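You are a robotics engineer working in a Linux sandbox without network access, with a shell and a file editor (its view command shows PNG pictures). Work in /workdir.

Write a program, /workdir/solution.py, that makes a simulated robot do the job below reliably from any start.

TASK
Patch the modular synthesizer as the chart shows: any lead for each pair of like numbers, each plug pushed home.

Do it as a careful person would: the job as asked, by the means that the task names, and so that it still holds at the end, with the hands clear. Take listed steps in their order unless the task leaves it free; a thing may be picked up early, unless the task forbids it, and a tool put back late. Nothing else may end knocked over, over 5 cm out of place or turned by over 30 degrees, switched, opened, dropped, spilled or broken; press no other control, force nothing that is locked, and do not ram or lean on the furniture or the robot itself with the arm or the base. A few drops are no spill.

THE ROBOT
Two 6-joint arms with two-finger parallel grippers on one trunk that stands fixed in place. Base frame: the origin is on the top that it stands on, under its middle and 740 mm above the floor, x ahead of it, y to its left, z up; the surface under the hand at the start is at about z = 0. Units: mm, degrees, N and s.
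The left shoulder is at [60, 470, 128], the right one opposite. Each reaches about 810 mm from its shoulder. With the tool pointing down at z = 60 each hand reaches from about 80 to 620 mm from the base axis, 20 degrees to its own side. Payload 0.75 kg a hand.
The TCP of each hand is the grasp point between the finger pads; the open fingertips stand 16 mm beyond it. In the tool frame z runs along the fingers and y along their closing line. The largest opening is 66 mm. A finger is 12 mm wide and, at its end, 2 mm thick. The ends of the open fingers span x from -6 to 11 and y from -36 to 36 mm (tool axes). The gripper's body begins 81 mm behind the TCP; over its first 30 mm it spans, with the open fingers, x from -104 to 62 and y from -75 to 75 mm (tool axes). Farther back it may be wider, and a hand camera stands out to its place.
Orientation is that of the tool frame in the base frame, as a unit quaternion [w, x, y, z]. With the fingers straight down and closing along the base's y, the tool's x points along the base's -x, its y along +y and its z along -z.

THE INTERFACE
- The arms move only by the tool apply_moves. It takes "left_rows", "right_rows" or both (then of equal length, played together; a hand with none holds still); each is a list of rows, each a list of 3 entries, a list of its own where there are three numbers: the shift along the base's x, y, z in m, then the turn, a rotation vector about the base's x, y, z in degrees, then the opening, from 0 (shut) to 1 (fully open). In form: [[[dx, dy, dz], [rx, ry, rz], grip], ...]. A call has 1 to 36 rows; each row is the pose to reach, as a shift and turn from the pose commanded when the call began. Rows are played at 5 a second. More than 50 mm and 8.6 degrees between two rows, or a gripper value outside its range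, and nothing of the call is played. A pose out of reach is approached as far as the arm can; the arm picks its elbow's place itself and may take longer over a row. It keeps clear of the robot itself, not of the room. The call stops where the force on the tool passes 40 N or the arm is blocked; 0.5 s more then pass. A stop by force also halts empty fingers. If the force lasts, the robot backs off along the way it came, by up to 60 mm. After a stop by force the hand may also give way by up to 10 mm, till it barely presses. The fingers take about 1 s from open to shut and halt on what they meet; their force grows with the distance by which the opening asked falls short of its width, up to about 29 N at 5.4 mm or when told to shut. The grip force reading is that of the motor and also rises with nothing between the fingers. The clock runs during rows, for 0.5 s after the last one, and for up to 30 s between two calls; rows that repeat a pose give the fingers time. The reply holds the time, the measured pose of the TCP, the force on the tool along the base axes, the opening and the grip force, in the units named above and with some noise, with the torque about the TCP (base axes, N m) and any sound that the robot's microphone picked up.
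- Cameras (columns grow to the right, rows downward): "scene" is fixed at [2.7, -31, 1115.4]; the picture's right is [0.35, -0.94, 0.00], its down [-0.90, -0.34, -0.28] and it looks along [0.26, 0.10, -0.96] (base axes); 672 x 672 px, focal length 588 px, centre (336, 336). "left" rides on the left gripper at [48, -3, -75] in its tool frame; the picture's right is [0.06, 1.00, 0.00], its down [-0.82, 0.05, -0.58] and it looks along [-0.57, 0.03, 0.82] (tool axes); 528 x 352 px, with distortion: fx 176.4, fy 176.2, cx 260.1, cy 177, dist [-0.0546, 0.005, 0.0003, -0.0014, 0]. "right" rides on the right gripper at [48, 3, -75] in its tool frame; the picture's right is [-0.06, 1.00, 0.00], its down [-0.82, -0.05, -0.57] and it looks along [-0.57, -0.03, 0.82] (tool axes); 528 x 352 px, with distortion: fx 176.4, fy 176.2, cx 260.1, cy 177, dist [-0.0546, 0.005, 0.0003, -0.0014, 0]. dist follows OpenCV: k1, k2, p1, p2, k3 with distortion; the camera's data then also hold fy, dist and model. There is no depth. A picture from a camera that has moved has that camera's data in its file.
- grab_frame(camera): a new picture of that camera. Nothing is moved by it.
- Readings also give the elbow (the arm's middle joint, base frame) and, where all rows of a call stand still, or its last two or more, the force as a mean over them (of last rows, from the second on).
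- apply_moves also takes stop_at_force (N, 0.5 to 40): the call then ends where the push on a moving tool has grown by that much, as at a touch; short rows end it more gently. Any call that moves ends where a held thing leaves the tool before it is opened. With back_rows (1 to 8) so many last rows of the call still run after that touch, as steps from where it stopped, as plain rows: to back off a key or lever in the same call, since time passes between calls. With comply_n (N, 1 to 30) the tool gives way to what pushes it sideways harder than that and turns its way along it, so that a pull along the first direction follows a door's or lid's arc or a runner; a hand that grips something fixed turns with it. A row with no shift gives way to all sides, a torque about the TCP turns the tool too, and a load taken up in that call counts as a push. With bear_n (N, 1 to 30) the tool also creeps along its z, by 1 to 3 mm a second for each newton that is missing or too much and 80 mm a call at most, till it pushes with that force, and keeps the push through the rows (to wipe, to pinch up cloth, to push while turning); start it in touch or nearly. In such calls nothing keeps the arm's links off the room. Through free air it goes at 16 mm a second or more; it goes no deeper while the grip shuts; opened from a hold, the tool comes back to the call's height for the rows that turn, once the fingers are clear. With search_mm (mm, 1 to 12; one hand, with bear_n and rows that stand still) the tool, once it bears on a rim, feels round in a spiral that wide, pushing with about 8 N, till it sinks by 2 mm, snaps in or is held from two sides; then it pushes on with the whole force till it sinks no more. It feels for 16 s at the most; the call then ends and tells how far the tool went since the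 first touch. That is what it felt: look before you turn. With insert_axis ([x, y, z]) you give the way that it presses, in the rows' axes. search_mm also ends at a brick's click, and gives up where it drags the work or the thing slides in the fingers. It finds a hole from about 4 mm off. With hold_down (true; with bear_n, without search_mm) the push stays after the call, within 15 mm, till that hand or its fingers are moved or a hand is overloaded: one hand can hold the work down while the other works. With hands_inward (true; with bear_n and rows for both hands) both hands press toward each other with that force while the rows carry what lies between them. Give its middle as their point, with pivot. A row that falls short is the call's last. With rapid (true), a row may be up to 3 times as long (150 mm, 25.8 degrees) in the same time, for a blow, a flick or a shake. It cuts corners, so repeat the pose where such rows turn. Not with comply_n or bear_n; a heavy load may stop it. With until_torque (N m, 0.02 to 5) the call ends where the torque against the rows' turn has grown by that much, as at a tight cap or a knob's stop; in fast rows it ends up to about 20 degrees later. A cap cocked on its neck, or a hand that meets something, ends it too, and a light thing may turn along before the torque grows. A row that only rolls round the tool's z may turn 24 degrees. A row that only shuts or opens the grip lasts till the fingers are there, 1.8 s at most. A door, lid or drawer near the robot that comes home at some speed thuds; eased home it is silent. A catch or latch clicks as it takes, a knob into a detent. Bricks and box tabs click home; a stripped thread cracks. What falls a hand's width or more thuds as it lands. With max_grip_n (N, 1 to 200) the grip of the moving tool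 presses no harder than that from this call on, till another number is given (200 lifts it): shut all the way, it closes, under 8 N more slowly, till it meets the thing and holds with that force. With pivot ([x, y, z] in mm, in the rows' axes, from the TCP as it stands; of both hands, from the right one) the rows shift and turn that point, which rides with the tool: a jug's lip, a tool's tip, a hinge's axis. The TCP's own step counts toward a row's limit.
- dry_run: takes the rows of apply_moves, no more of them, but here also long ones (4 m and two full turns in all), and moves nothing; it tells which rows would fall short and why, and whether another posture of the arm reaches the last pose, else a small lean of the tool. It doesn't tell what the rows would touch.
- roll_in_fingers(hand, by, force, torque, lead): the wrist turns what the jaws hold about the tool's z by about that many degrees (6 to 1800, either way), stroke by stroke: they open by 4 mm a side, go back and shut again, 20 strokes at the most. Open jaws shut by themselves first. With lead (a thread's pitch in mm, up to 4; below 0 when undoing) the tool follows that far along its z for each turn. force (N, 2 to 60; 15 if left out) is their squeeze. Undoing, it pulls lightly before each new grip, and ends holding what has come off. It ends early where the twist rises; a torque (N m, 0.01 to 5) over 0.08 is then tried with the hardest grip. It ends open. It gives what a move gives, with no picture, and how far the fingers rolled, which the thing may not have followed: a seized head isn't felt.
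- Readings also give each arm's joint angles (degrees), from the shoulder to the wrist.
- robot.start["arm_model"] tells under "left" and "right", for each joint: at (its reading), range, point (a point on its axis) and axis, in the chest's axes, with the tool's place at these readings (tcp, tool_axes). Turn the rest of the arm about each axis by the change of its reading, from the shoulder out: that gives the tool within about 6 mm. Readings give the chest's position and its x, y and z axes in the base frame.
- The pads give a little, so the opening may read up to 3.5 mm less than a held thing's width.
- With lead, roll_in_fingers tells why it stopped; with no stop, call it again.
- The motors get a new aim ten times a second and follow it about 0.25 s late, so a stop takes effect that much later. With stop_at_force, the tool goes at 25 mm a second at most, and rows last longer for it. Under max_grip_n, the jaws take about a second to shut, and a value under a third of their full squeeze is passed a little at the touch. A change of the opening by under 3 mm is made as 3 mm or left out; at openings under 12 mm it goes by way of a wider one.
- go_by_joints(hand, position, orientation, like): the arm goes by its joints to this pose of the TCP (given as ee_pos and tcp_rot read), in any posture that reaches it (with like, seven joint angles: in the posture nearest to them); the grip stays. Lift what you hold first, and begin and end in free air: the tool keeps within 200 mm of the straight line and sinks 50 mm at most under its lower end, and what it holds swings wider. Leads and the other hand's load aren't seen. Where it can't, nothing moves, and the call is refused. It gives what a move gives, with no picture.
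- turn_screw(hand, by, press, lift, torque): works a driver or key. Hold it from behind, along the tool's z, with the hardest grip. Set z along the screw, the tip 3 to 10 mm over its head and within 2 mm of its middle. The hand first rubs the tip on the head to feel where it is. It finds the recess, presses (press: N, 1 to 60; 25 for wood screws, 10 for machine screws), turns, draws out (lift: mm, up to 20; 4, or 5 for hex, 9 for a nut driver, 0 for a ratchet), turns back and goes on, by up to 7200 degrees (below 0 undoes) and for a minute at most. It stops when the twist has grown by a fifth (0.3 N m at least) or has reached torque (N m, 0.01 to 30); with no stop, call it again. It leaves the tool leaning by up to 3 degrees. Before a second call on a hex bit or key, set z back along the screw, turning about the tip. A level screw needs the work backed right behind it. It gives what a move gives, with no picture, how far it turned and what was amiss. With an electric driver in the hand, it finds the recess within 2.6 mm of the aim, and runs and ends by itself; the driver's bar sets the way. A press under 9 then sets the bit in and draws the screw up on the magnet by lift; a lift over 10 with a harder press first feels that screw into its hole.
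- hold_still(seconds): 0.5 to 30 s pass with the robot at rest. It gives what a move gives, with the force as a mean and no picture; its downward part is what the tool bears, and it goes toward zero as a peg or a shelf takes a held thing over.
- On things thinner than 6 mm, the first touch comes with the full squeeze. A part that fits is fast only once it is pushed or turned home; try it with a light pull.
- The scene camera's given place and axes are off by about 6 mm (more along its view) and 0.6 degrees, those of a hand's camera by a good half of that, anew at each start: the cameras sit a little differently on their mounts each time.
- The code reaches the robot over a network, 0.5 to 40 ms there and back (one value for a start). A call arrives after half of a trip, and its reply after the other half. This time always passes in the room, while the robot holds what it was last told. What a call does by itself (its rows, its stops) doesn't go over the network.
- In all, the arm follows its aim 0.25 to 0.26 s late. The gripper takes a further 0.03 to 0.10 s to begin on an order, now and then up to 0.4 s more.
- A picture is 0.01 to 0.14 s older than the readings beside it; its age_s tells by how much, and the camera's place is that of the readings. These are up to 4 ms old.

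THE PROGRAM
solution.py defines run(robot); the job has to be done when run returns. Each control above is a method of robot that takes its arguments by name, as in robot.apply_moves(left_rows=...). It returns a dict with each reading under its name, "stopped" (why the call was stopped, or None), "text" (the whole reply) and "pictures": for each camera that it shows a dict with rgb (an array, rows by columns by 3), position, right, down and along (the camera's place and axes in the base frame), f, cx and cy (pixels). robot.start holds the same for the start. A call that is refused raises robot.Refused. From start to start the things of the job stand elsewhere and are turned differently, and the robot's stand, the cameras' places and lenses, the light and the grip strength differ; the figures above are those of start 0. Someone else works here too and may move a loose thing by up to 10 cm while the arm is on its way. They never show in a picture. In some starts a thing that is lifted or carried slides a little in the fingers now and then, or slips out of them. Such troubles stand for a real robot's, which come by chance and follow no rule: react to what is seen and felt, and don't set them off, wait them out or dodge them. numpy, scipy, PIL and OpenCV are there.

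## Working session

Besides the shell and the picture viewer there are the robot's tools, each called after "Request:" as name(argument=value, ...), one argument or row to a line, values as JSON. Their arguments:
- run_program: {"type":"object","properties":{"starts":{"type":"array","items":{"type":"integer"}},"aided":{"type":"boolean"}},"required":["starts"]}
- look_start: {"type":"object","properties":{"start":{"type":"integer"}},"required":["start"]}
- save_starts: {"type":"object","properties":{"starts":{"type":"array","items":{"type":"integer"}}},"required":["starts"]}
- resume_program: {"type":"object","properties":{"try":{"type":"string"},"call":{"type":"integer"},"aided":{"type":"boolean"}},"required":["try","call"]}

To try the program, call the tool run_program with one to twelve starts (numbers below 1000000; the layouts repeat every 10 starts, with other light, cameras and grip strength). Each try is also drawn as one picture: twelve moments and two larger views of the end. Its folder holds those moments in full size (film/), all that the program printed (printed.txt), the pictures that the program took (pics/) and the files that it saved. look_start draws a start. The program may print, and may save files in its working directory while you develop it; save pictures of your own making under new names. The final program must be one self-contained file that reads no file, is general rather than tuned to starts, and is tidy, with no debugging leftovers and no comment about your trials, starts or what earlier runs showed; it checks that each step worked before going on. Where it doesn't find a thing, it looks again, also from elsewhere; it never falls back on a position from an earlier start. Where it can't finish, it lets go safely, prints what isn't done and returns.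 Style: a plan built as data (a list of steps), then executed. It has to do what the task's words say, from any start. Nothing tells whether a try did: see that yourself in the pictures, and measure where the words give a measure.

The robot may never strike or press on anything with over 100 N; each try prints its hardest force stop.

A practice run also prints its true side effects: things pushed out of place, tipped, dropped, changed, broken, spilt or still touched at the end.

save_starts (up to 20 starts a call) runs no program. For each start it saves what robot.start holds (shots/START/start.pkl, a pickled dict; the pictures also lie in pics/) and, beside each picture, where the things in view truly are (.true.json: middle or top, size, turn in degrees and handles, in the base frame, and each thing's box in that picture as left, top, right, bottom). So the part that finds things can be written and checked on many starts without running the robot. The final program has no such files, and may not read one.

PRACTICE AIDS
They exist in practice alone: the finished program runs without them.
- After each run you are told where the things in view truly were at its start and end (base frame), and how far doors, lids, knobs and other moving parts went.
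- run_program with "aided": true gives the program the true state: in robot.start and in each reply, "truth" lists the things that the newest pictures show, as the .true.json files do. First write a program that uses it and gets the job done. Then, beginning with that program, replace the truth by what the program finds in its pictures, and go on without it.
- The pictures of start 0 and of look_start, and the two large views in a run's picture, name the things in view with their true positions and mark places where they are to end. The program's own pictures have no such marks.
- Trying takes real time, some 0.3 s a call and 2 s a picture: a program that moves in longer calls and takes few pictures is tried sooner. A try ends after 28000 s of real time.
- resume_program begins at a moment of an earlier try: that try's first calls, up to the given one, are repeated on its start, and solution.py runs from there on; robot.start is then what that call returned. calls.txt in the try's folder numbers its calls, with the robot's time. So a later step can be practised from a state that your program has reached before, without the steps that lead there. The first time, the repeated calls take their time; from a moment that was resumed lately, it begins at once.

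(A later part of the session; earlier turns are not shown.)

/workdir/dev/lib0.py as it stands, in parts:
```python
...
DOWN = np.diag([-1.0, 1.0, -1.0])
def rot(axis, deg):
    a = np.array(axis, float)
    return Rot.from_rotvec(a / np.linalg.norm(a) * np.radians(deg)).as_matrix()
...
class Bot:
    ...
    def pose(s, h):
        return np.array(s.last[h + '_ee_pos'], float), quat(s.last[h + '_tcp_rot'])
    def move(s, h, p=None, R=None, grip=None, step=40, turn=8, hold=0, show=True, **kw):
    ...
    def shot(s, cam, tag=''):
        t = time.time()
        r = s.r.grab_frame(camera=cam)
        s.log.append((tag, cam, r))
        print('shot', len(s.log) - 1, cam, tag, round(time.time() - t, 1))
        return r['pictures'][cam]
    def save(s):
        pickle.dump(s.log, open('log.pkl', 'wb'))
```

```bash
cd /workdir; ls -R runs/002_start0 | head -90; cut -c1-330 runs/002_start0/printed.txt | grep -v "patch lead"; cat runs/002_start0/calls.txt | cut -c1-200 | head
```

```text
runs/002_start0:
calls.txt
film
film.png
log.pkl
pics
printed.txt
solution.py

runs/002_start0/film:
00_0s.png
01_6s.png
02_6s.png
03_10s.png
04_10s.png
05_16s.png
06_16s.png
07_22s.png
08_22s.png
09_23s.png
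10_23s.png
11_23s.png

runs/002_start0/pics:
000_left.json
000_left.png
000_right.json
000_right.png
000_scene.json
000_scene.png
002_left.json
002_left.png
004_right.json
004_right.png
006_right.json
006_right.png
008_right.json
008_right.png
011_right.json
011_right.png
013_left.json
013_left.png
014_scene.json
014_scene.png
016_right.json
016_right.png
017_left.json
017_left.png
019_right.json
019_right.png
022_left.json
022_left.png
026_left.json
026_left.png
028_left.json
028_left.png
029_scene.json
029_scene.png
1.4 move left n=4 real=0.7 to [300. 330. 160.] err [-1.  -0.1  1.8] [ 0.   0.2 -0.1] F [3.4, -2.0, 0.9] w 65.9 q [30.3, -13.8, 0.0, 117.7, 0.1, 76.3, 30.2] stop None pics []
time: 1.4
left_ee_pos: [299.0, 329.9, 161.8]
left_tcp_rot: [-0.002, 0.001, 1.0, 0.0]
left_force: [3.4, -2.0, 0.9]
left_ft_torque: [0.03, -0.01, 0.0]
left_grip_width: 65.9
left_gripper_force: 0.0
left_joint angles: [30.3, -13.8, 0.0, 117.7, 0.1, 76.3, 30.2]
left_elbow: [47.9, 477.0, 434.0]
right_ee_pos: [287.6, -7.9, 225.7]
right_tcp_rot: [-0.005, -0.004, 1.0, -0.01]
right_force: [1.2, 0.6, 0.8]
right_ft_torque: [0.08, -0.03, -0.02]
right_grip_width: 65.9
right_gripper_force: 0.1
right_joint angles: [63.8, 40.3, 0.0, 28.8, 0.1, 112.3, 63.3]
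right_elbow: [165.8, -254.9, 317.9]
left joints allow a turn about the tool's z of: [200.0, -140.0]
chest position: [-0.1, -0.0, 128.0]
chest axes: [[1.0, 0.0, 0.0], [0.0, 1.0, 0.0], [0.0, 0.0, 1.0]]
dict_keys(['stopped', 'text', 'time', 'left_ee_pos', 'left_tcp_rot', 'left_force', 'left_ft_torque', 'left_grip_width', 'left_gripper_force', 'left_joint angles', 'left_elbow', 'right_ee_pos', 'right_tcp_rot', 'right_force', 'right_ft_torque', 'right_grip_width', 'right_gripper_force', 'right_joint angles', 'right_elbow', "left 
shot 0 left  0.3
taken dict_keys(['stopped', 'text', 'taken', 'truth', 'pictures'])
2.3 move right n=2 real=0.5 to [270.  30. 170.] err [ 0.9 -7.7  6.9] [ 0.1 -2.5 -0. ] F [1.1, 2.5, 0.3] w 65.9 q [62.7, 52.0, 0.0, 17.3, 12.4, 116.0, 67.6] stop None pics []
shot 1 right  0.3
3.3 move right n=2 real=0.5 to [270.  30. 110.] err [-0.4 -7.1 -3.3] [-1.2 -1.4 -0.4] F [5.3, 10.2, -0.6] w 65.9 q [62.7, 46.6, 0.0, 41.5, 11.8, 99.0, 64.3] stop None pics []
shot 2 right  0.3
4.4 move right n=3 real=0.6 to [270. -60. 100.] err [ 1.7 -6.5  3.5] [-0.1 -1.1  0.3] F [3.2, 4.7, -0.7] w 65.9 q [62.8, 21.5, 0.0, 84.3, -1.0, 73.7, 62.7] stop None pics []
shot 3 right  0.3
6.4 move right n=7 real=1.1 to [270. -60. 130.] err [ 0.8 -8.  13.8] [ 0.4 -1.5  1. ] F [-0.3, 0.4, 1.4] w 65.9 q [83.6, 15.8, 0.0, 103.3, -62.6, 68.6, 112.0] stop None pics []
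shot 4 right  0.6
9.6 move left n=13 real=1.7 to [250. 180. 160.] err [-1.9  1.8  0.5] [-0.3  0.6 -0.6] F [-1.9, -1.4, 1.7] w 65.9 q [33.0, -16.3, 0.0, 138.1, 69.7, 48.0, -103.0] stop None pics []
shot 5 left  0.4
shot 6 scene  0.5
11.9 move right n=5 real=1.1 to [270. -60. 130.] err [ 1.7 -9.  13.7] [ 0.  -2.   0.9] F [0.0, -1.7, 1.6] w 0.0 q [83.6, 15.9, 0.0, 103.5, -63.0, 68.9, 112.1] stop None pics []
shot 7 right  0.4
shot 8 left  0.3
13.9 move right n=5 real=1.0 to [270. -60. 130.] err [  1.9 -10.4  12.3] [-0.1 -2.1  0.7] F [0.3, -3.9, 0.8] w 10.1 q [83.7, 16.0, 0.0, 103.9, -63.2, 69.0, 112.5] stop None pics []
shot 9 right  0.3
15.9 move left n=7 real=1.1 to [300. 300. 160.] err [-4.2  2.2 -1. ] [-0.6  1.6 -0. ] F [-2.1, 2.2, -1.9] w 65.9 q [34.4, -10.8, 0.0, 115.3, 1.5, 76.5, -55.9] stop None pics []
shot 10 left  0.5
18.8 move left n=12 real=1.6 to [300. 300. 160.] err [-1.   1.1 -1.2] [-0.1  0.1 -0.3] F [1.8, -0.7, -0.3] w 65.9 q [35.1, -10.8, 0.0, 115.3, 0.2, 75.5, 34.8] stop None pics []
21.8 move left n=12 real=1.5 to [300. 300. 160.] err [-1.4  0.3  0. ] [ 1.7  0.5 -0.5] F [3.0, -0.6, 0.6] w 65.9 q [17.3, -17.2, 0.0, 125.9, 30.0, 66.1, 95.7] stop None pics []
shot 11 left  0.5
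22.9 move left n=3 real=0.6 to [300. 300.  60.] err [-1.8  0.8  2.8] [ 1.1 -0.1 -0.1] F [1.1, -0.3, 2.6] w 65.9 q [16.9, -7.2, 0.0, 137.9, 39.1, 47.4, 80.2] stop None pics []
shot 12 left  0.3
shot 13 scene  0.4
1 1.4 s apply_moves
2 1.4 s grab_frame
3 2.3 s apply_moves
4 2.3 s grab_frame
5 3.3 s apply_moves
6 3.3 s grab_frame
7 4.4 s apply_moves
8 4.5 s grab_frame
9 6.4 s apply_moves
10 6.4 s grab_frame
```

View /workdir/runs/002_start0/film.png

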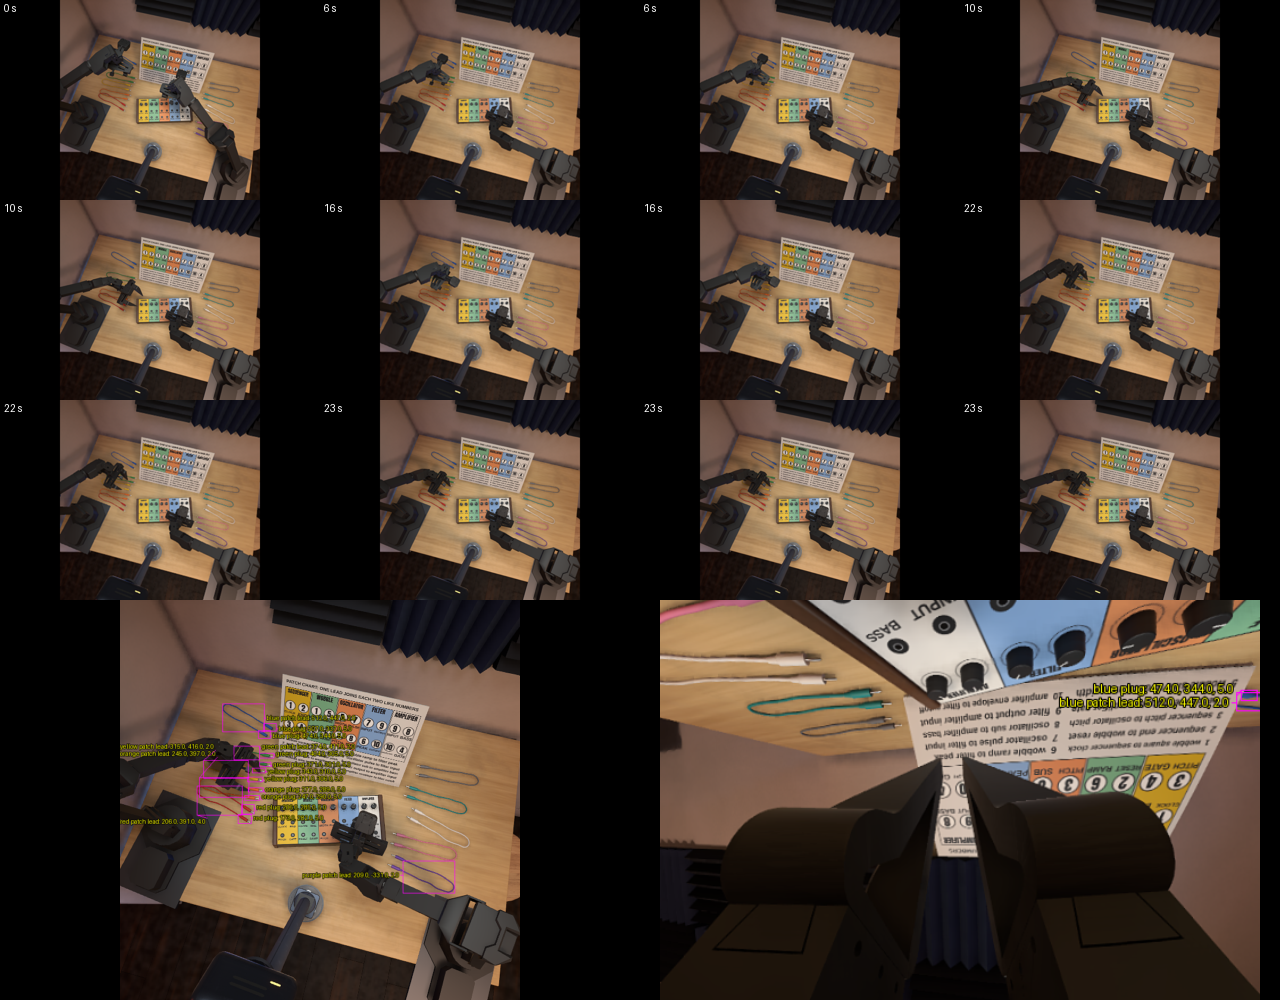

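```bash
cd /workdir; cat > dev/mont.py <<'EOF'
import sys
from PIL import Image, ImageDraw
def mont(files, out, cols=3, scale=1.0):
    ims=[Image.open(f).convert('RGB') for f in files]
    w=int(max(i.width for i in ims)*scale); h=int(max(i.height for i in ims)*scale)
    W=Image.new('RGB',(w*cols,h*((len(ims)+cols-1)//cols)))
    for k,(f,i) in enumerate(zip(files,ims)):
        i=i.resize((int(i.width*scale),int(i.height*scale)),Image.BICUBIC)
        ImageDraw.Draw(i).text((3,i.height-14),f.split('/')[-1],fill=(0,255,255))
        W.paste(i,(w*(k%cols),h*(k//cols)))
    W.save(out)
if __name__=='__main__':
    mont(sys.argv[4:],sys.argv[1],int(sys.argv[2]),float(sys.argv[3]))
EOF
cd runs/002_start0/pics; python3 ../../../dev/mont.py ../../../v/m.png 3 1.25 002_left.png 004_right.png 006_right.png 008_right.png 013_left.png 016_right.png 022_left.png 026_left.png 028_left.png
```

```text
(no output)
```

View /workdir/v/m.png

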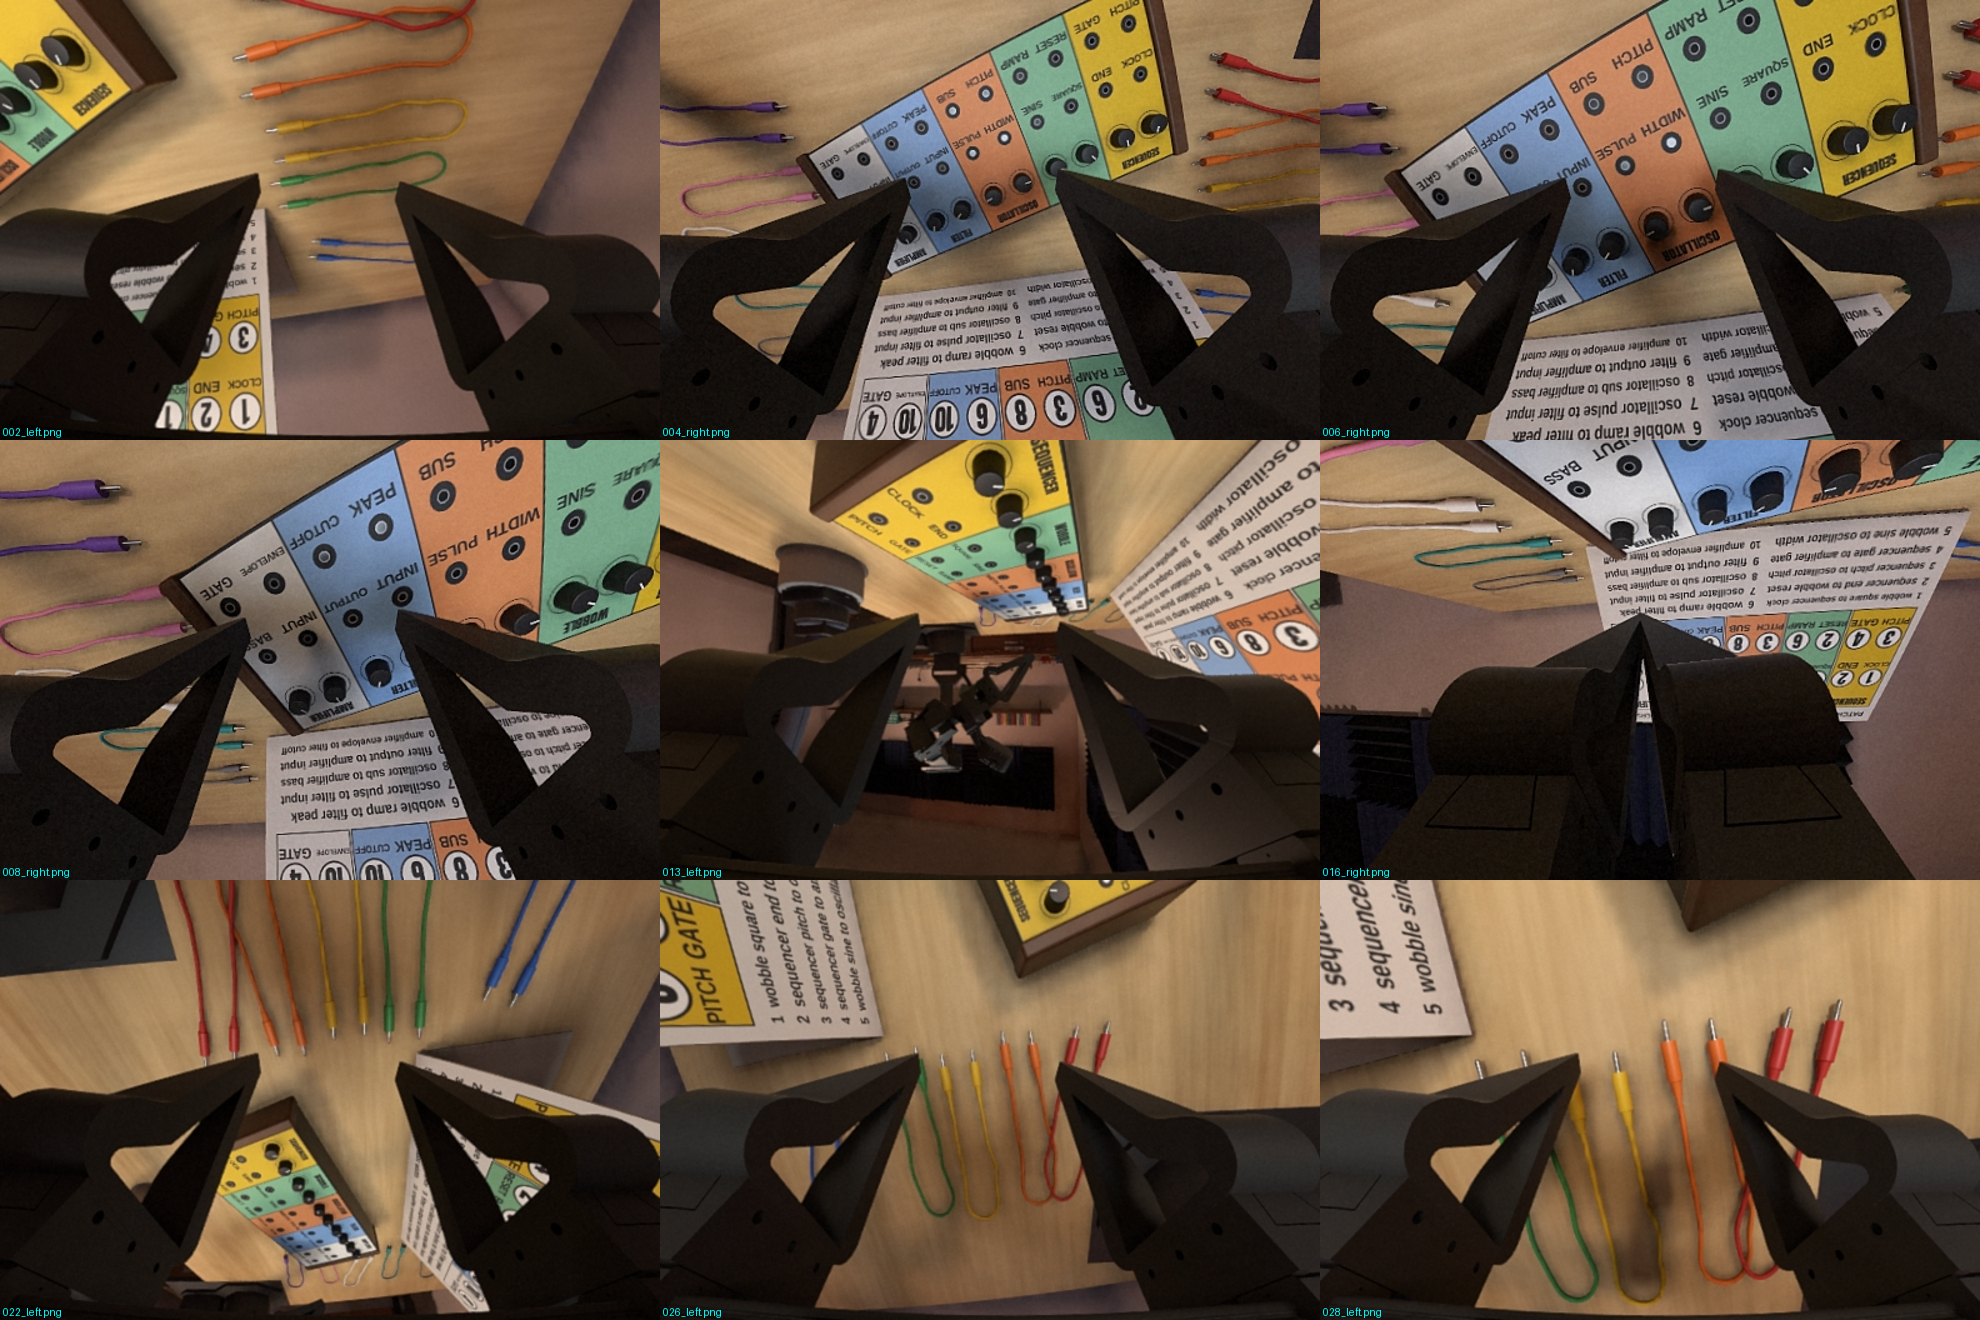

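```bash
cd /workdir; cat > dev/p2.py <<'EOF'
def tool(head, tilt):
    return rot([0,0,1], head) @ rot([0,1,0], -tilt) @ DOWN
def settle(b,h,p,R,n=2):
    for i in range(n):
        pm,Rm=b.pose(h); pc,Rc=b.cmd[h]
        b.move(h,pc+np.array(p)-pm,R@Rm.T@Rc,hold=1)
def run(robot):
    b = Bot(robot)
    b.move('left', [300, 330, 160], DOWN)
    for p,head,tilt in [([330,0,130],0,-15),([330,0,160],20,-15),([330,-60,110],20,-30),([340,-100,90],20,-33),([320,-40,90],20,-30),([300,20,90],20,-15),([280,70,90],20,0),
                        ([250,0,100],60,45),([250,0,80],60,45),([250,80,80],60,45),([260,-80,80],45,45),([260,-80,150],45,45),([260,-80,150],80,20)]:
        b.move('right', p, tool(head,tilt), hold=2); b.shot('right'); b.log[-1][2]['read']=b.last
    b.move('right', [250,-250,200], tool(60,20)); b.shot('scene')
    for p,head,tilt in [([300,100,130],20,-15),([280,140,90],20,-30),([310,80,90],20,-30),([320,0,130],0,0),
                        ([230,100,100],-30,45),([230,100,80],-30,45),([250,0,80],-40,45),([250,100,150],-60,20)]:
        b.move('left', p, tool(head,tilt), hold=2); b.shot('left'); b.log[-1][2]['read']=b.last
    b.move('left', [311, 306, 150], tool(20,0))
    R=tool(85,-40)
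    b.move('left', [311, 310, 60], R, grip=0.45, hold=2); settle(b,'left',[311,310,60],R); b.shot('left'); b.log[-1][2]['read']=b.last
    b.move('right', [170,150,90], tool(65,65),hold=2); b.shot('right')
    settle(b,'left',[311,310,30],R); b.shot('left'); b.log[-1][2]['read']=b.last; b.shot('right')
    settle(b,'left',[311,310,18],R); b.shot('left'); b.log[-1][2]['read']=b.last; b.shot('right')
    b.save()
EOF
cat dev/lib0.py dev/p2.py > solution.py
```

```text
(no output)
```

Request:
run_program(
  starts=[0],
  aided=true,
)

```text
start 0: the program ran to its end; ended at 52 s after 60 calls; force stops 2, the hardest at 40 N; side effects: none; picture: runs/003_start0/film.png
truly, at the start (base frame, mm): red patch lead middle [206.0, 391.0, 4.0]; red plug middle [173.0, 282.0, 5.0], turned 168.0 degrees; red plug middle [206.0, 285.0, 5.0], turned 167.0 degrees; orange patch lead middle [245.0, 397.0, 2.0]; orange plug middle [247.0, 290.0, 5.0], turned 39.0 degrees; orange plug middle [277.0, 289.0, 5.0], turned -178.0 degrees; yellow patch lead middle [315.0, 416.0, 2.0]; yellow plug middle [311.0, 306.0, 5.0], turned 21.0 degrees; yellow plug middle [343.0, 310.0, 5.0], turned 36.0 degrees; green patch lead middle [374.0, 411.0, 2.0]; green plug middle [371.0, 301.0, 5.0], turned 160.0 degrees; green plug middle [404.0, 305.0, 5.0], turned 172.0 degrees; blue patch lead middle [512.0, 447.0, 2.0]; blue plug middle [474.0, 344.0, 5.0], turned 74.0 degrees; blue plug middle [507.0, 337.0, 5.0], turned 14.0 degrees; purple patch lead middle [209.0, -331.0, 2.0]
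truly, at the end (base frame, mm): red patch lead middle [206.0, 391.0, 4.0]; red plug middle [173.0, 282.0, 5.0], turned 168.0 degrees; red plug middle [206.0, 285.0, 5.0], turned 167.0 degrees; orange patch lead middle [245.0, 397.0, 2.0]; orange plug middle [247.0, 290.0, 5.0], turned 52.0 degrees; orange plug middle [277.0, 289.0, 5.0], turned 130.0 degrees; yellow patch lead middle [313.0, 416.0, 2.0]; yellow plug middle [297.0, 305.0, 5.0], turned 34.0 degrees; yellow plug middle [344.0, 310.0, 5.0], turned 136.0 degrees; green patch lead middle [374.0, 411.0, 2.0]; green plug middle [371.0, 301.0, 5.0], turned 160.0 degrees; green plug middle [404.0, 305.0, 5.0], turned 172.0 degrees; blue patch lead middle [512.0, 447.0, 2.0]; blue plug middle [474.0, 344.0, 5.0], turned 74.0 degrees; blue plug middle [507.0, 337.0, 5.0], turned 14.0 degrees; pink patch lead middle [297.0, -315.0, 2.0]
ot 17 left  0.4
32.6 move left n=9 real=1.3 to [230. 100. 100.] err [ 2.2  1.7 -3.3] [ 0.8 -0.3 -0. ] F [1.0, -4.7, -1.1] w 65.9 q [80.7, 1.9, 0.0, 126.8, -63.1, 38.2, 97.6] stop None pics []
shot 18 left  0.5
33.8 move left n=3 real=0.6 to [230. 100.  80.] err [2.1 1.4 3.1] [-0.2 -0.5 -0. ] F [0.4, -0.6, 1.9] w 65.9 q [80.7, 3.6, 0.0, 128.4, -68.3, 36.5, 104.2] stop None pics []
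shot 19 left  0.3
35.3 move left n=5 real=0.8 to [250.   0.  80.] err [-3.5  5.  -4.9] [ 0.4  0.  -0.4] F [-2.1, 4.1, 0.4] w 65.9 q [78.1, 16.8, 0.0, 110.3, -61.6, 29.5, 86.8] stop None pics []
shot 20 left  0.4
37.1 move left n=6 real=1.0 to [250. 100. 150.] err [-2.4  3.2 -9.8] [ 1.1  1.2 -0. ] F [-1.4, -0.1, -2.9] w 65.9 q [63.2, 1.0, 0.0, 107.9, -0.7, 52.6, 3.5] stop None pics []
shot 21 left  0.4
39.8 move left n=11 real=1.5 to [311. 306. 150.] err [-0.9 -1.  -1.9] [ 0.2  0.  -0.7] F [3.5, -2.2, -0.3] w 65.9 q [33.6, -8.9, 0.0, 115.5, -0.2, 73.5, 52.9] stop None pics []
42.7 move left n=12 real=1.6 to [311. 310.  60.] err [-1.5 -1.5  4.1] [ 1.1 -0.3  0.1] F [0.8, -0.7, 2.2] w 30.0 q [8.0, -2.1, 0.0, 136.6, 49.8, 55.3, 59.7] stop None pics []
43.7 move left n=2 real=0.7 to [312.5 311.5  55.9] err [-1.3 -1.6  3.6] [ 1.2 -0.1  0.4] F [0.0, -0.4, 0.6] w 30.0 q [7.0, -0.7, 0.0, 136.7, 51.2, 55.4, 57.6] stop None pics []
44.6 move left n=2 real=0.5 to [312.3 311.6  56.4] err [-1.2 -1.1  3.8] [ 0.9 -0.4 -0. ] F [-0.7, -0.3, 2.0] w 30.0 q [6.7, -0.6, 0.0, 136.7, 51.5, 55.8, 56.4] stop None pics []
shot 22 left  0.3
48.2 move right n=13 real=2.1 to [170. 150.  90.] err [  58.  -234.1   28.7] [ -6.5  21.1 -10.4] F [-0.3, -4.2, 1.7] w 65.9 q [67.3, -5.2, 0.0, 133.4, -41.4, 2.5, 62.1] stop None pics []
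shot 23 right  0.5
49.2 move left n=2 real=0.8 to [312.1 311.3  26.2] err [-0.9 -0.1  6. ] [ 0.7 -0.3  0.3] F [1.3, 0.1, 3.6] w 30.0 q [6.6, 4.1, 0.0, 138.4, 55.2, 51.6, 50.8] stop None pics []
50.1 move left n=2 real=1.1 to [311.9 310.1  24. ] err [-0.1  0.9  7.6] [ 0.4 -0.3  0.8] F [-3.1, 1.6, 11.8] w 29.8 q [6.6, 4.4, 0.0, 138.4, 55.6, 51.7, 50.4] stop None pics []
shot 24 left  0.4
shot 25 right  0.3
51.1 move left n=2 real=1.3 to [311.1 309.1  10.4] err [ 2.8  2.5 12.1] [ 0.1 -0.7  0.8] F [-3.5, 9.2, 24.3] w 31.0 q [6.4, 6.3, 0.0, 138.4, 56.7, 50.5, 47.7] stop None pics []
52.0 move left n=2 real=0.6 to [308.2 307.5   5.9] err [ 5.8  4.3 16.5] [-0.4 -1.4  0.8] F [-5.2, 15.6, 34.1] w 31.2 q [6.3, 6.3, 0.0, 138.5, 57.1, 50.5, 47.2] stop None pics []
shot 26 left  0.4
shot 27 right  0.4
```

```bash
cd /workdir; grep move runs/003_start0/printed.txt | cut -c1-250 | head -20; cd runs/003_start0/pics; python3 ../../../dev/mont.py ../../../v/m.png 5 0.75 $(ls *.png | grep -v "000_\|scene")
```

```text
1.4 move left n=4 real=0.8 to [300. 330. 160.] err [-1.2  0.   1.9] [0.  0.1 0. ] F [3.4, -1.9, 0.9] w 65.9 q [30.3, -13.8, 0.0, 117.7, 0.1, 76.3, 30.2] stop None pics []
2.9 move right n=5 real=0.8 to [330.   0. 130.] err [-0.8 -2.9  3.3] [ 0.3 -0.2 -0.5] F [-2.9, -4.4, 0.3] w 65.9 q [55.5, 51.0, 0.0, 28.3, 13.1, 108.5, 59.2] stop None pics []
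4.0 move right n=5 real=0.7 to [330.   0. 160.] err [ -0.2  -4.2 -18.4] [  0.3   0.  -14.4] F [-1.3, -2.3, -0.7] w 65.9 q [55.7, 56.4, 0.0, 16.0, 13.0, 116.5, 54.8] stop None pics []
5.8 move right n=4 real=0.9 to [330. -60. 110.] err [ -0.7  -5.3 -30. ] [ -4.1  -0.6 -14. ] F [6.3, 8.9, 0.3] w 65.9 q [49.3, 49.1, 0.0, 46.1, 18.6, 109.3, 46.7] stop None pics []
7.1 move right n=4 real=1.7 to [ 340. -100.   90.] err [ -6.7  -0.2 -22.6] [ -3.8  -0.8 -13. ] F [4.9, 8.2, 1.2] w 65.9 q [46.1, 45.1, 0.0, 57.1, 18.1, 105.9, 40.8] stop None pics []
8.5 move right n=4 real=1.4 to [320. -40.  90.] err [ -1.3  -7.4 -16.4] [ -3.   -1.1 -13.7] F [-5.4, -6.8, -1.1] w 65.9 q [51.3, 50.5, 0.0, 44.4, 19.3, 108.0, 48.0] stop None pics []
9.8 move right n=4 real=2.0 to [300.  20.  90.] err [ -3.2  -6.9 -18.4] [  0.1   0.3 -13.2] F [-3.0, -6.4, 0.4] w 65.9 q [59.4, 50.0, 0.0, 42.0, 12.3, 97.0, 53.1] stop None pics []
11.3 move right n=4 real=2.6 to [280.  70.  90.] err [ 30.7 -45.2 -22.3] [ -2.3   3.2 -17.2] F [-5.6, -8.4, -0.7] w 65.9 q [62.3, 49.3, 0.0, 43.0, 2.3, 91.0, 59.4] stop stopped in row 4 (right hand): the force on the tool passed its limit at 40 N (th
13.9 move right n=10 real=4.5 to [250.   0. 100.] err [ 28.5 -44.7 -24. ] [  2.   12.3 -12. ] F [2.0, 4.3, 0.1] w 65.9 q [63.5, 10.3, 0.0, 117.8, -9.0, 11.5, 28.2] stop None pics []
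15.1 move right n=3 real=2.7 to [250.   0.  80.] err [ 31.3 -40.9  -3.6] [  4.7  11.6 -11.2] F [-3.1, -3.5, 12.7] w 65.7 q [63.1, 10.6, 0.0, 118.8, -8.1, 7.3, 27.0] stop None pics []
16.0 move right n=4 real=2.2 to [250.  80.  80.] err [  35.  -113.    -3.6] [  4.9  11.9 -12. ] F [2.0, 4.9, 0.7] w 65.9 q [63.4, 11.9, 0.0, 116.8, -10.6, 8.2, 30.3] stop stopped in row 2 (right hand): the force on the tool passed its limit at 40 N (
17.9 move right n=7 real=2.2 to [260. -80.  80.] err [  34.9 -114.6   -1.8] [  7.9  10.3 -12. ] F [1.9, 2.5, -0.9] w 65.9 q [51.5, -9.1, 0.0, 143.7, -59.1, 4.2, 81.2] stop None pics []
19.6 move right n=4 real=1.0 to [260. -80. 150.] err [  32.7 -117.8   -5.1] [  7.3  10.6 -12.2] F [0.3, 0.3, -2.9] w 65.9 q [51.6, -19.3, 0.0, 137.0, -11.0, 20.0, 32.7] stop None pics []
21.8 move right n=8 real=1.2 to [260. -80. 150.] err [  30.5 -115.7   -0.4] [ -0.1   7.3 -16.5] F [-1.9, -3.1, -0.4] w 65.9 q [43.2, -7.0, 0.0, 115.4, 14.5, 58.1, -25.4] stop None pics []
23.4 move right n=5 real=0.9 to [ 250. -250.  200.] err [  36.4 -114.1    0.9] [  2.6   6.8 -16.1] F [1.8, 0.7, 1.1] w 65.9 q [13.3, -29.3, 0.0, 124.9, 15.4, 72.7, -32.4] stop None pics []
25.6 move left n=8 real=1.2 to [300. 100. 130.] err [-0.8  3.6 -4.7] [ 0.8 -0.4 -0.1] F [-3.2, 4.6, -1.3] w 65.9 q [50.8, 20.7, 0.0, 82.6, 13.5, 82.4, 68.3] stop None pics []
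26.9 move left n=4 real=0.8 to [280. 140.  90.] err [-0.4 -0.5 -5. ] [ 1.4 -0.1  0.3] F [3.5, -4.3, 0.4] w 65.9 q [43.8, 20.9, 0.0, 94.5, 26.1, 80.7, 56.4] stop None pics []
28.3 move left n=4 real=0.8 to [310.  80.  90.] err [-0.1  3.9 -3. ] [ 1.  -0.5  0.4] F [-5.1, 4.9, -0.3] w 65.9 q [46.0, 31.4, 0.0, 76.4, 26.3, 86.0, 61.4] stop None pics []
30.2 move left n=7 real=1.1 to [320.   0. 130.] err [-0.3  3.4 -5.3] [0.5 0.  0.6] F [-3.0, 7.1, -1.8] w 65.9 q [61.0, 39.1, 0.0, 50.6, -0.2, 90.7, 61.4] stop None pics []
32.6 move left n=9 real=1.3 to [230. 100. 100.] err [ 2.2  1.7 -3.3] [ 0.8 -0.3 -0. ] F [1.0, -4.7, -1.1] w 65.9 q [80.7, 1.9, 0.0, 126.8, -63.1, 38.2, 97.6] stop None pics []
```

View /workdir/v/m.png

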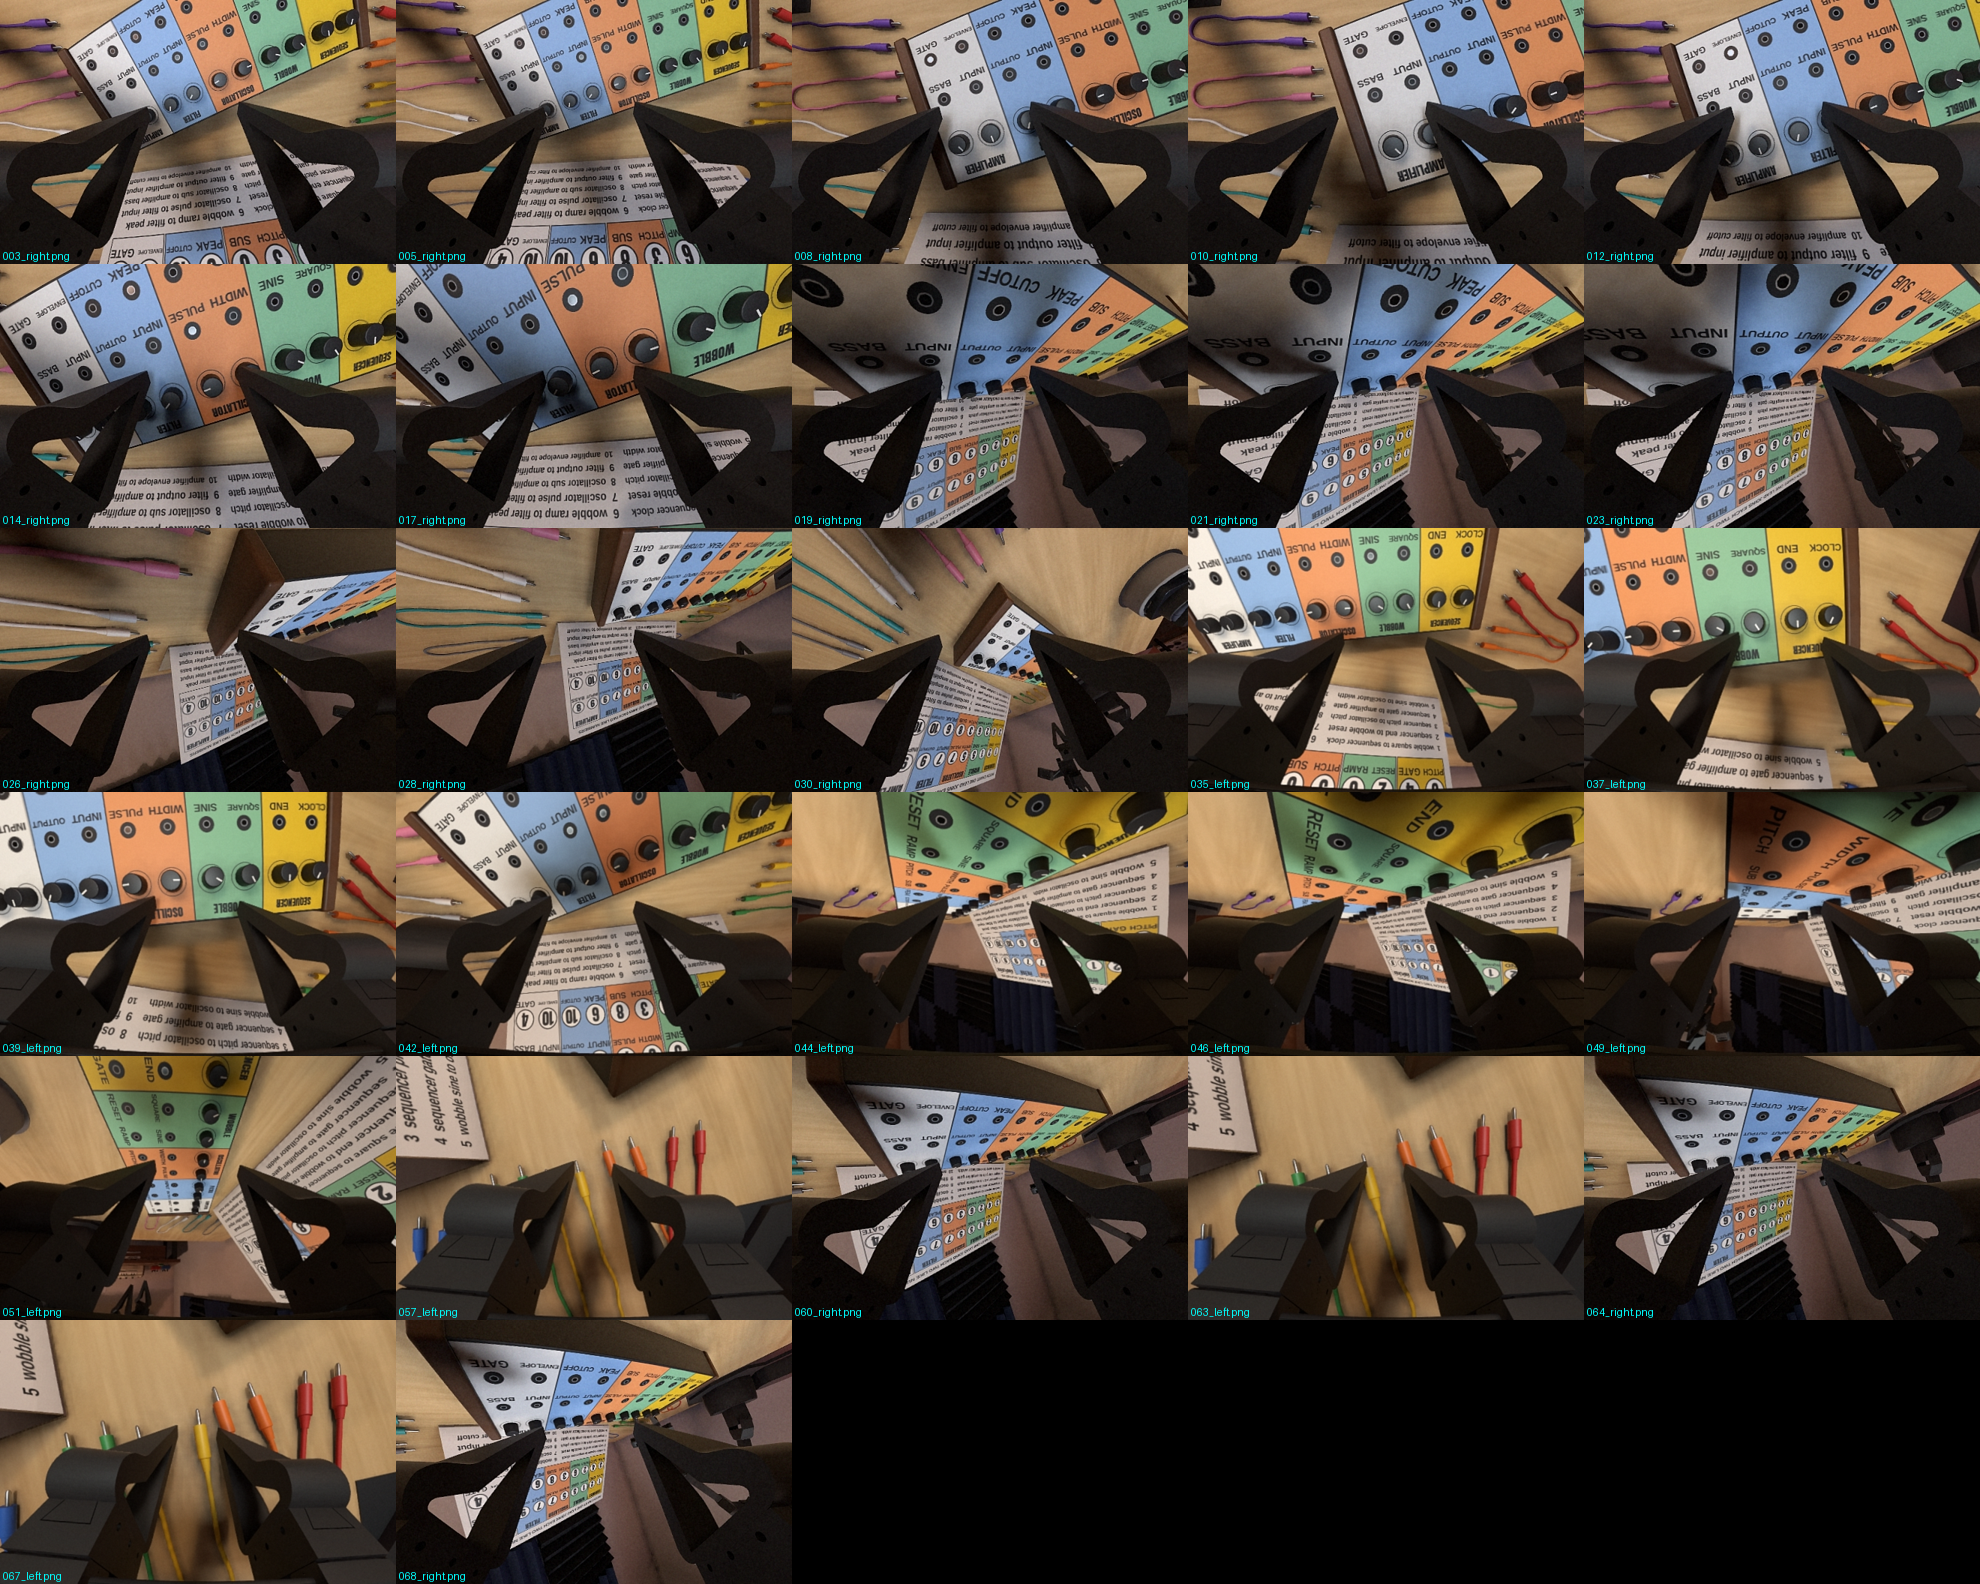

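```bash
cd /workdir; cat > dev/geo.py <<'EOF'
import numpy as np, cv2, pickle, json
from scipy.spatial.transform import Rotation as Rot
class Cam:
    def __init__(s, d):
        s.rgb=d.get('rgb'); s.p=np.array(d['position'],float)
        R=np.array([d['right'],d['down'],d['along']],float).T
        u,_,vt=np.linalg.svd(R); s.R=u@vt
        s.K=np.array([[d['f'],0,d['cx']],[0,d.get('fy',d['f']),d['cy']],[0,0,1.]])
        s.dist=np.array(d.get('dist',np.zeros(5)),float)
    def proj(s,P):
        Q=(np.asarray(P,float)-s.p)@s.R
        z=np.maximum(Q[...,2],1e-3); x=Q[...,0]/z; y=Q[...,1]/z
        k1,k2,p1,p2,k3=s.dist; r=x*x+y*y; g=1+r*(k1+r*(k2+r*k3))
        u=x*g+2*p1*x*y+p2*(r+2*x*x); v=y*g+p1*(r+2*y*y)+2*p2*x*y
        return np.stack([u*s.K[0,0]+s.K[0,2],v*s.K[1,1]+s.K[1,2]],-1)
    def ray(s,uv):
        uv=np.asarray(uv,float); n=cv2.undistortPointsIter(uv.reshape(-1,1,2),s.K,s.dist,None,None,(3,40,1e-6)).reshape(-1,2)
        d=np.c_[n,np.ones(len(n))]@s.R.T
        return (d/np.linalg.norm(d,axis=1)[:,None]).reshape(uv.shape[:-1]+(3,))
    def hit(s,uv,z):
        d=s.ray(uv); return s.p+d*((z-s.p[2])/d[...,2:3])
    def sample(s,P,img=None):
        uv=np.clip(s.proj(P),-1e4,1e4).astype(np.float32)
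        return cv2.remap(s.rgb if img is None else img,uv[...,0],uv[...,1],cv2.INTER_CUBIC)
def load(f):
    d=json.load(open(f.replace('.png','.json'))); d['rgb']=cv2.imread(f)[...,::-1].copy(); return Cam(d)
def save(f,im): cv2.imwrite(f,im[...,::-1] if im.ndim==3 else im)
EOF
cat > dev/t1.py <<'EOF'
from geo import *
ims=[]
for f in ['runs/003_start0/pics/003_right.png','runs/002_start0/pics/004_right.png']:
    c=load(f)
    X,Y=np.meshgrid(np.arange(400,170,-1/3),np.arange(230,-170,-1/3),indexing='ij')
    ims.append(c.sample(np.dstack([X,Y,X*0+50])))
save('v/m.png',np.vstack(ims))
EOF
PYTHONPATH=dev python3 dev/t1.py
```

```text
Traceback (most recent call last):
  File "/workdir/dev/t1.py", line 1, in <module>
    from geo import *
  File "/workdir/dev/geo.py", line 1, in <module>
    import numpy as np, cv2, pickle, json
ModuleNotFoundError: No module named 'cv2'
```

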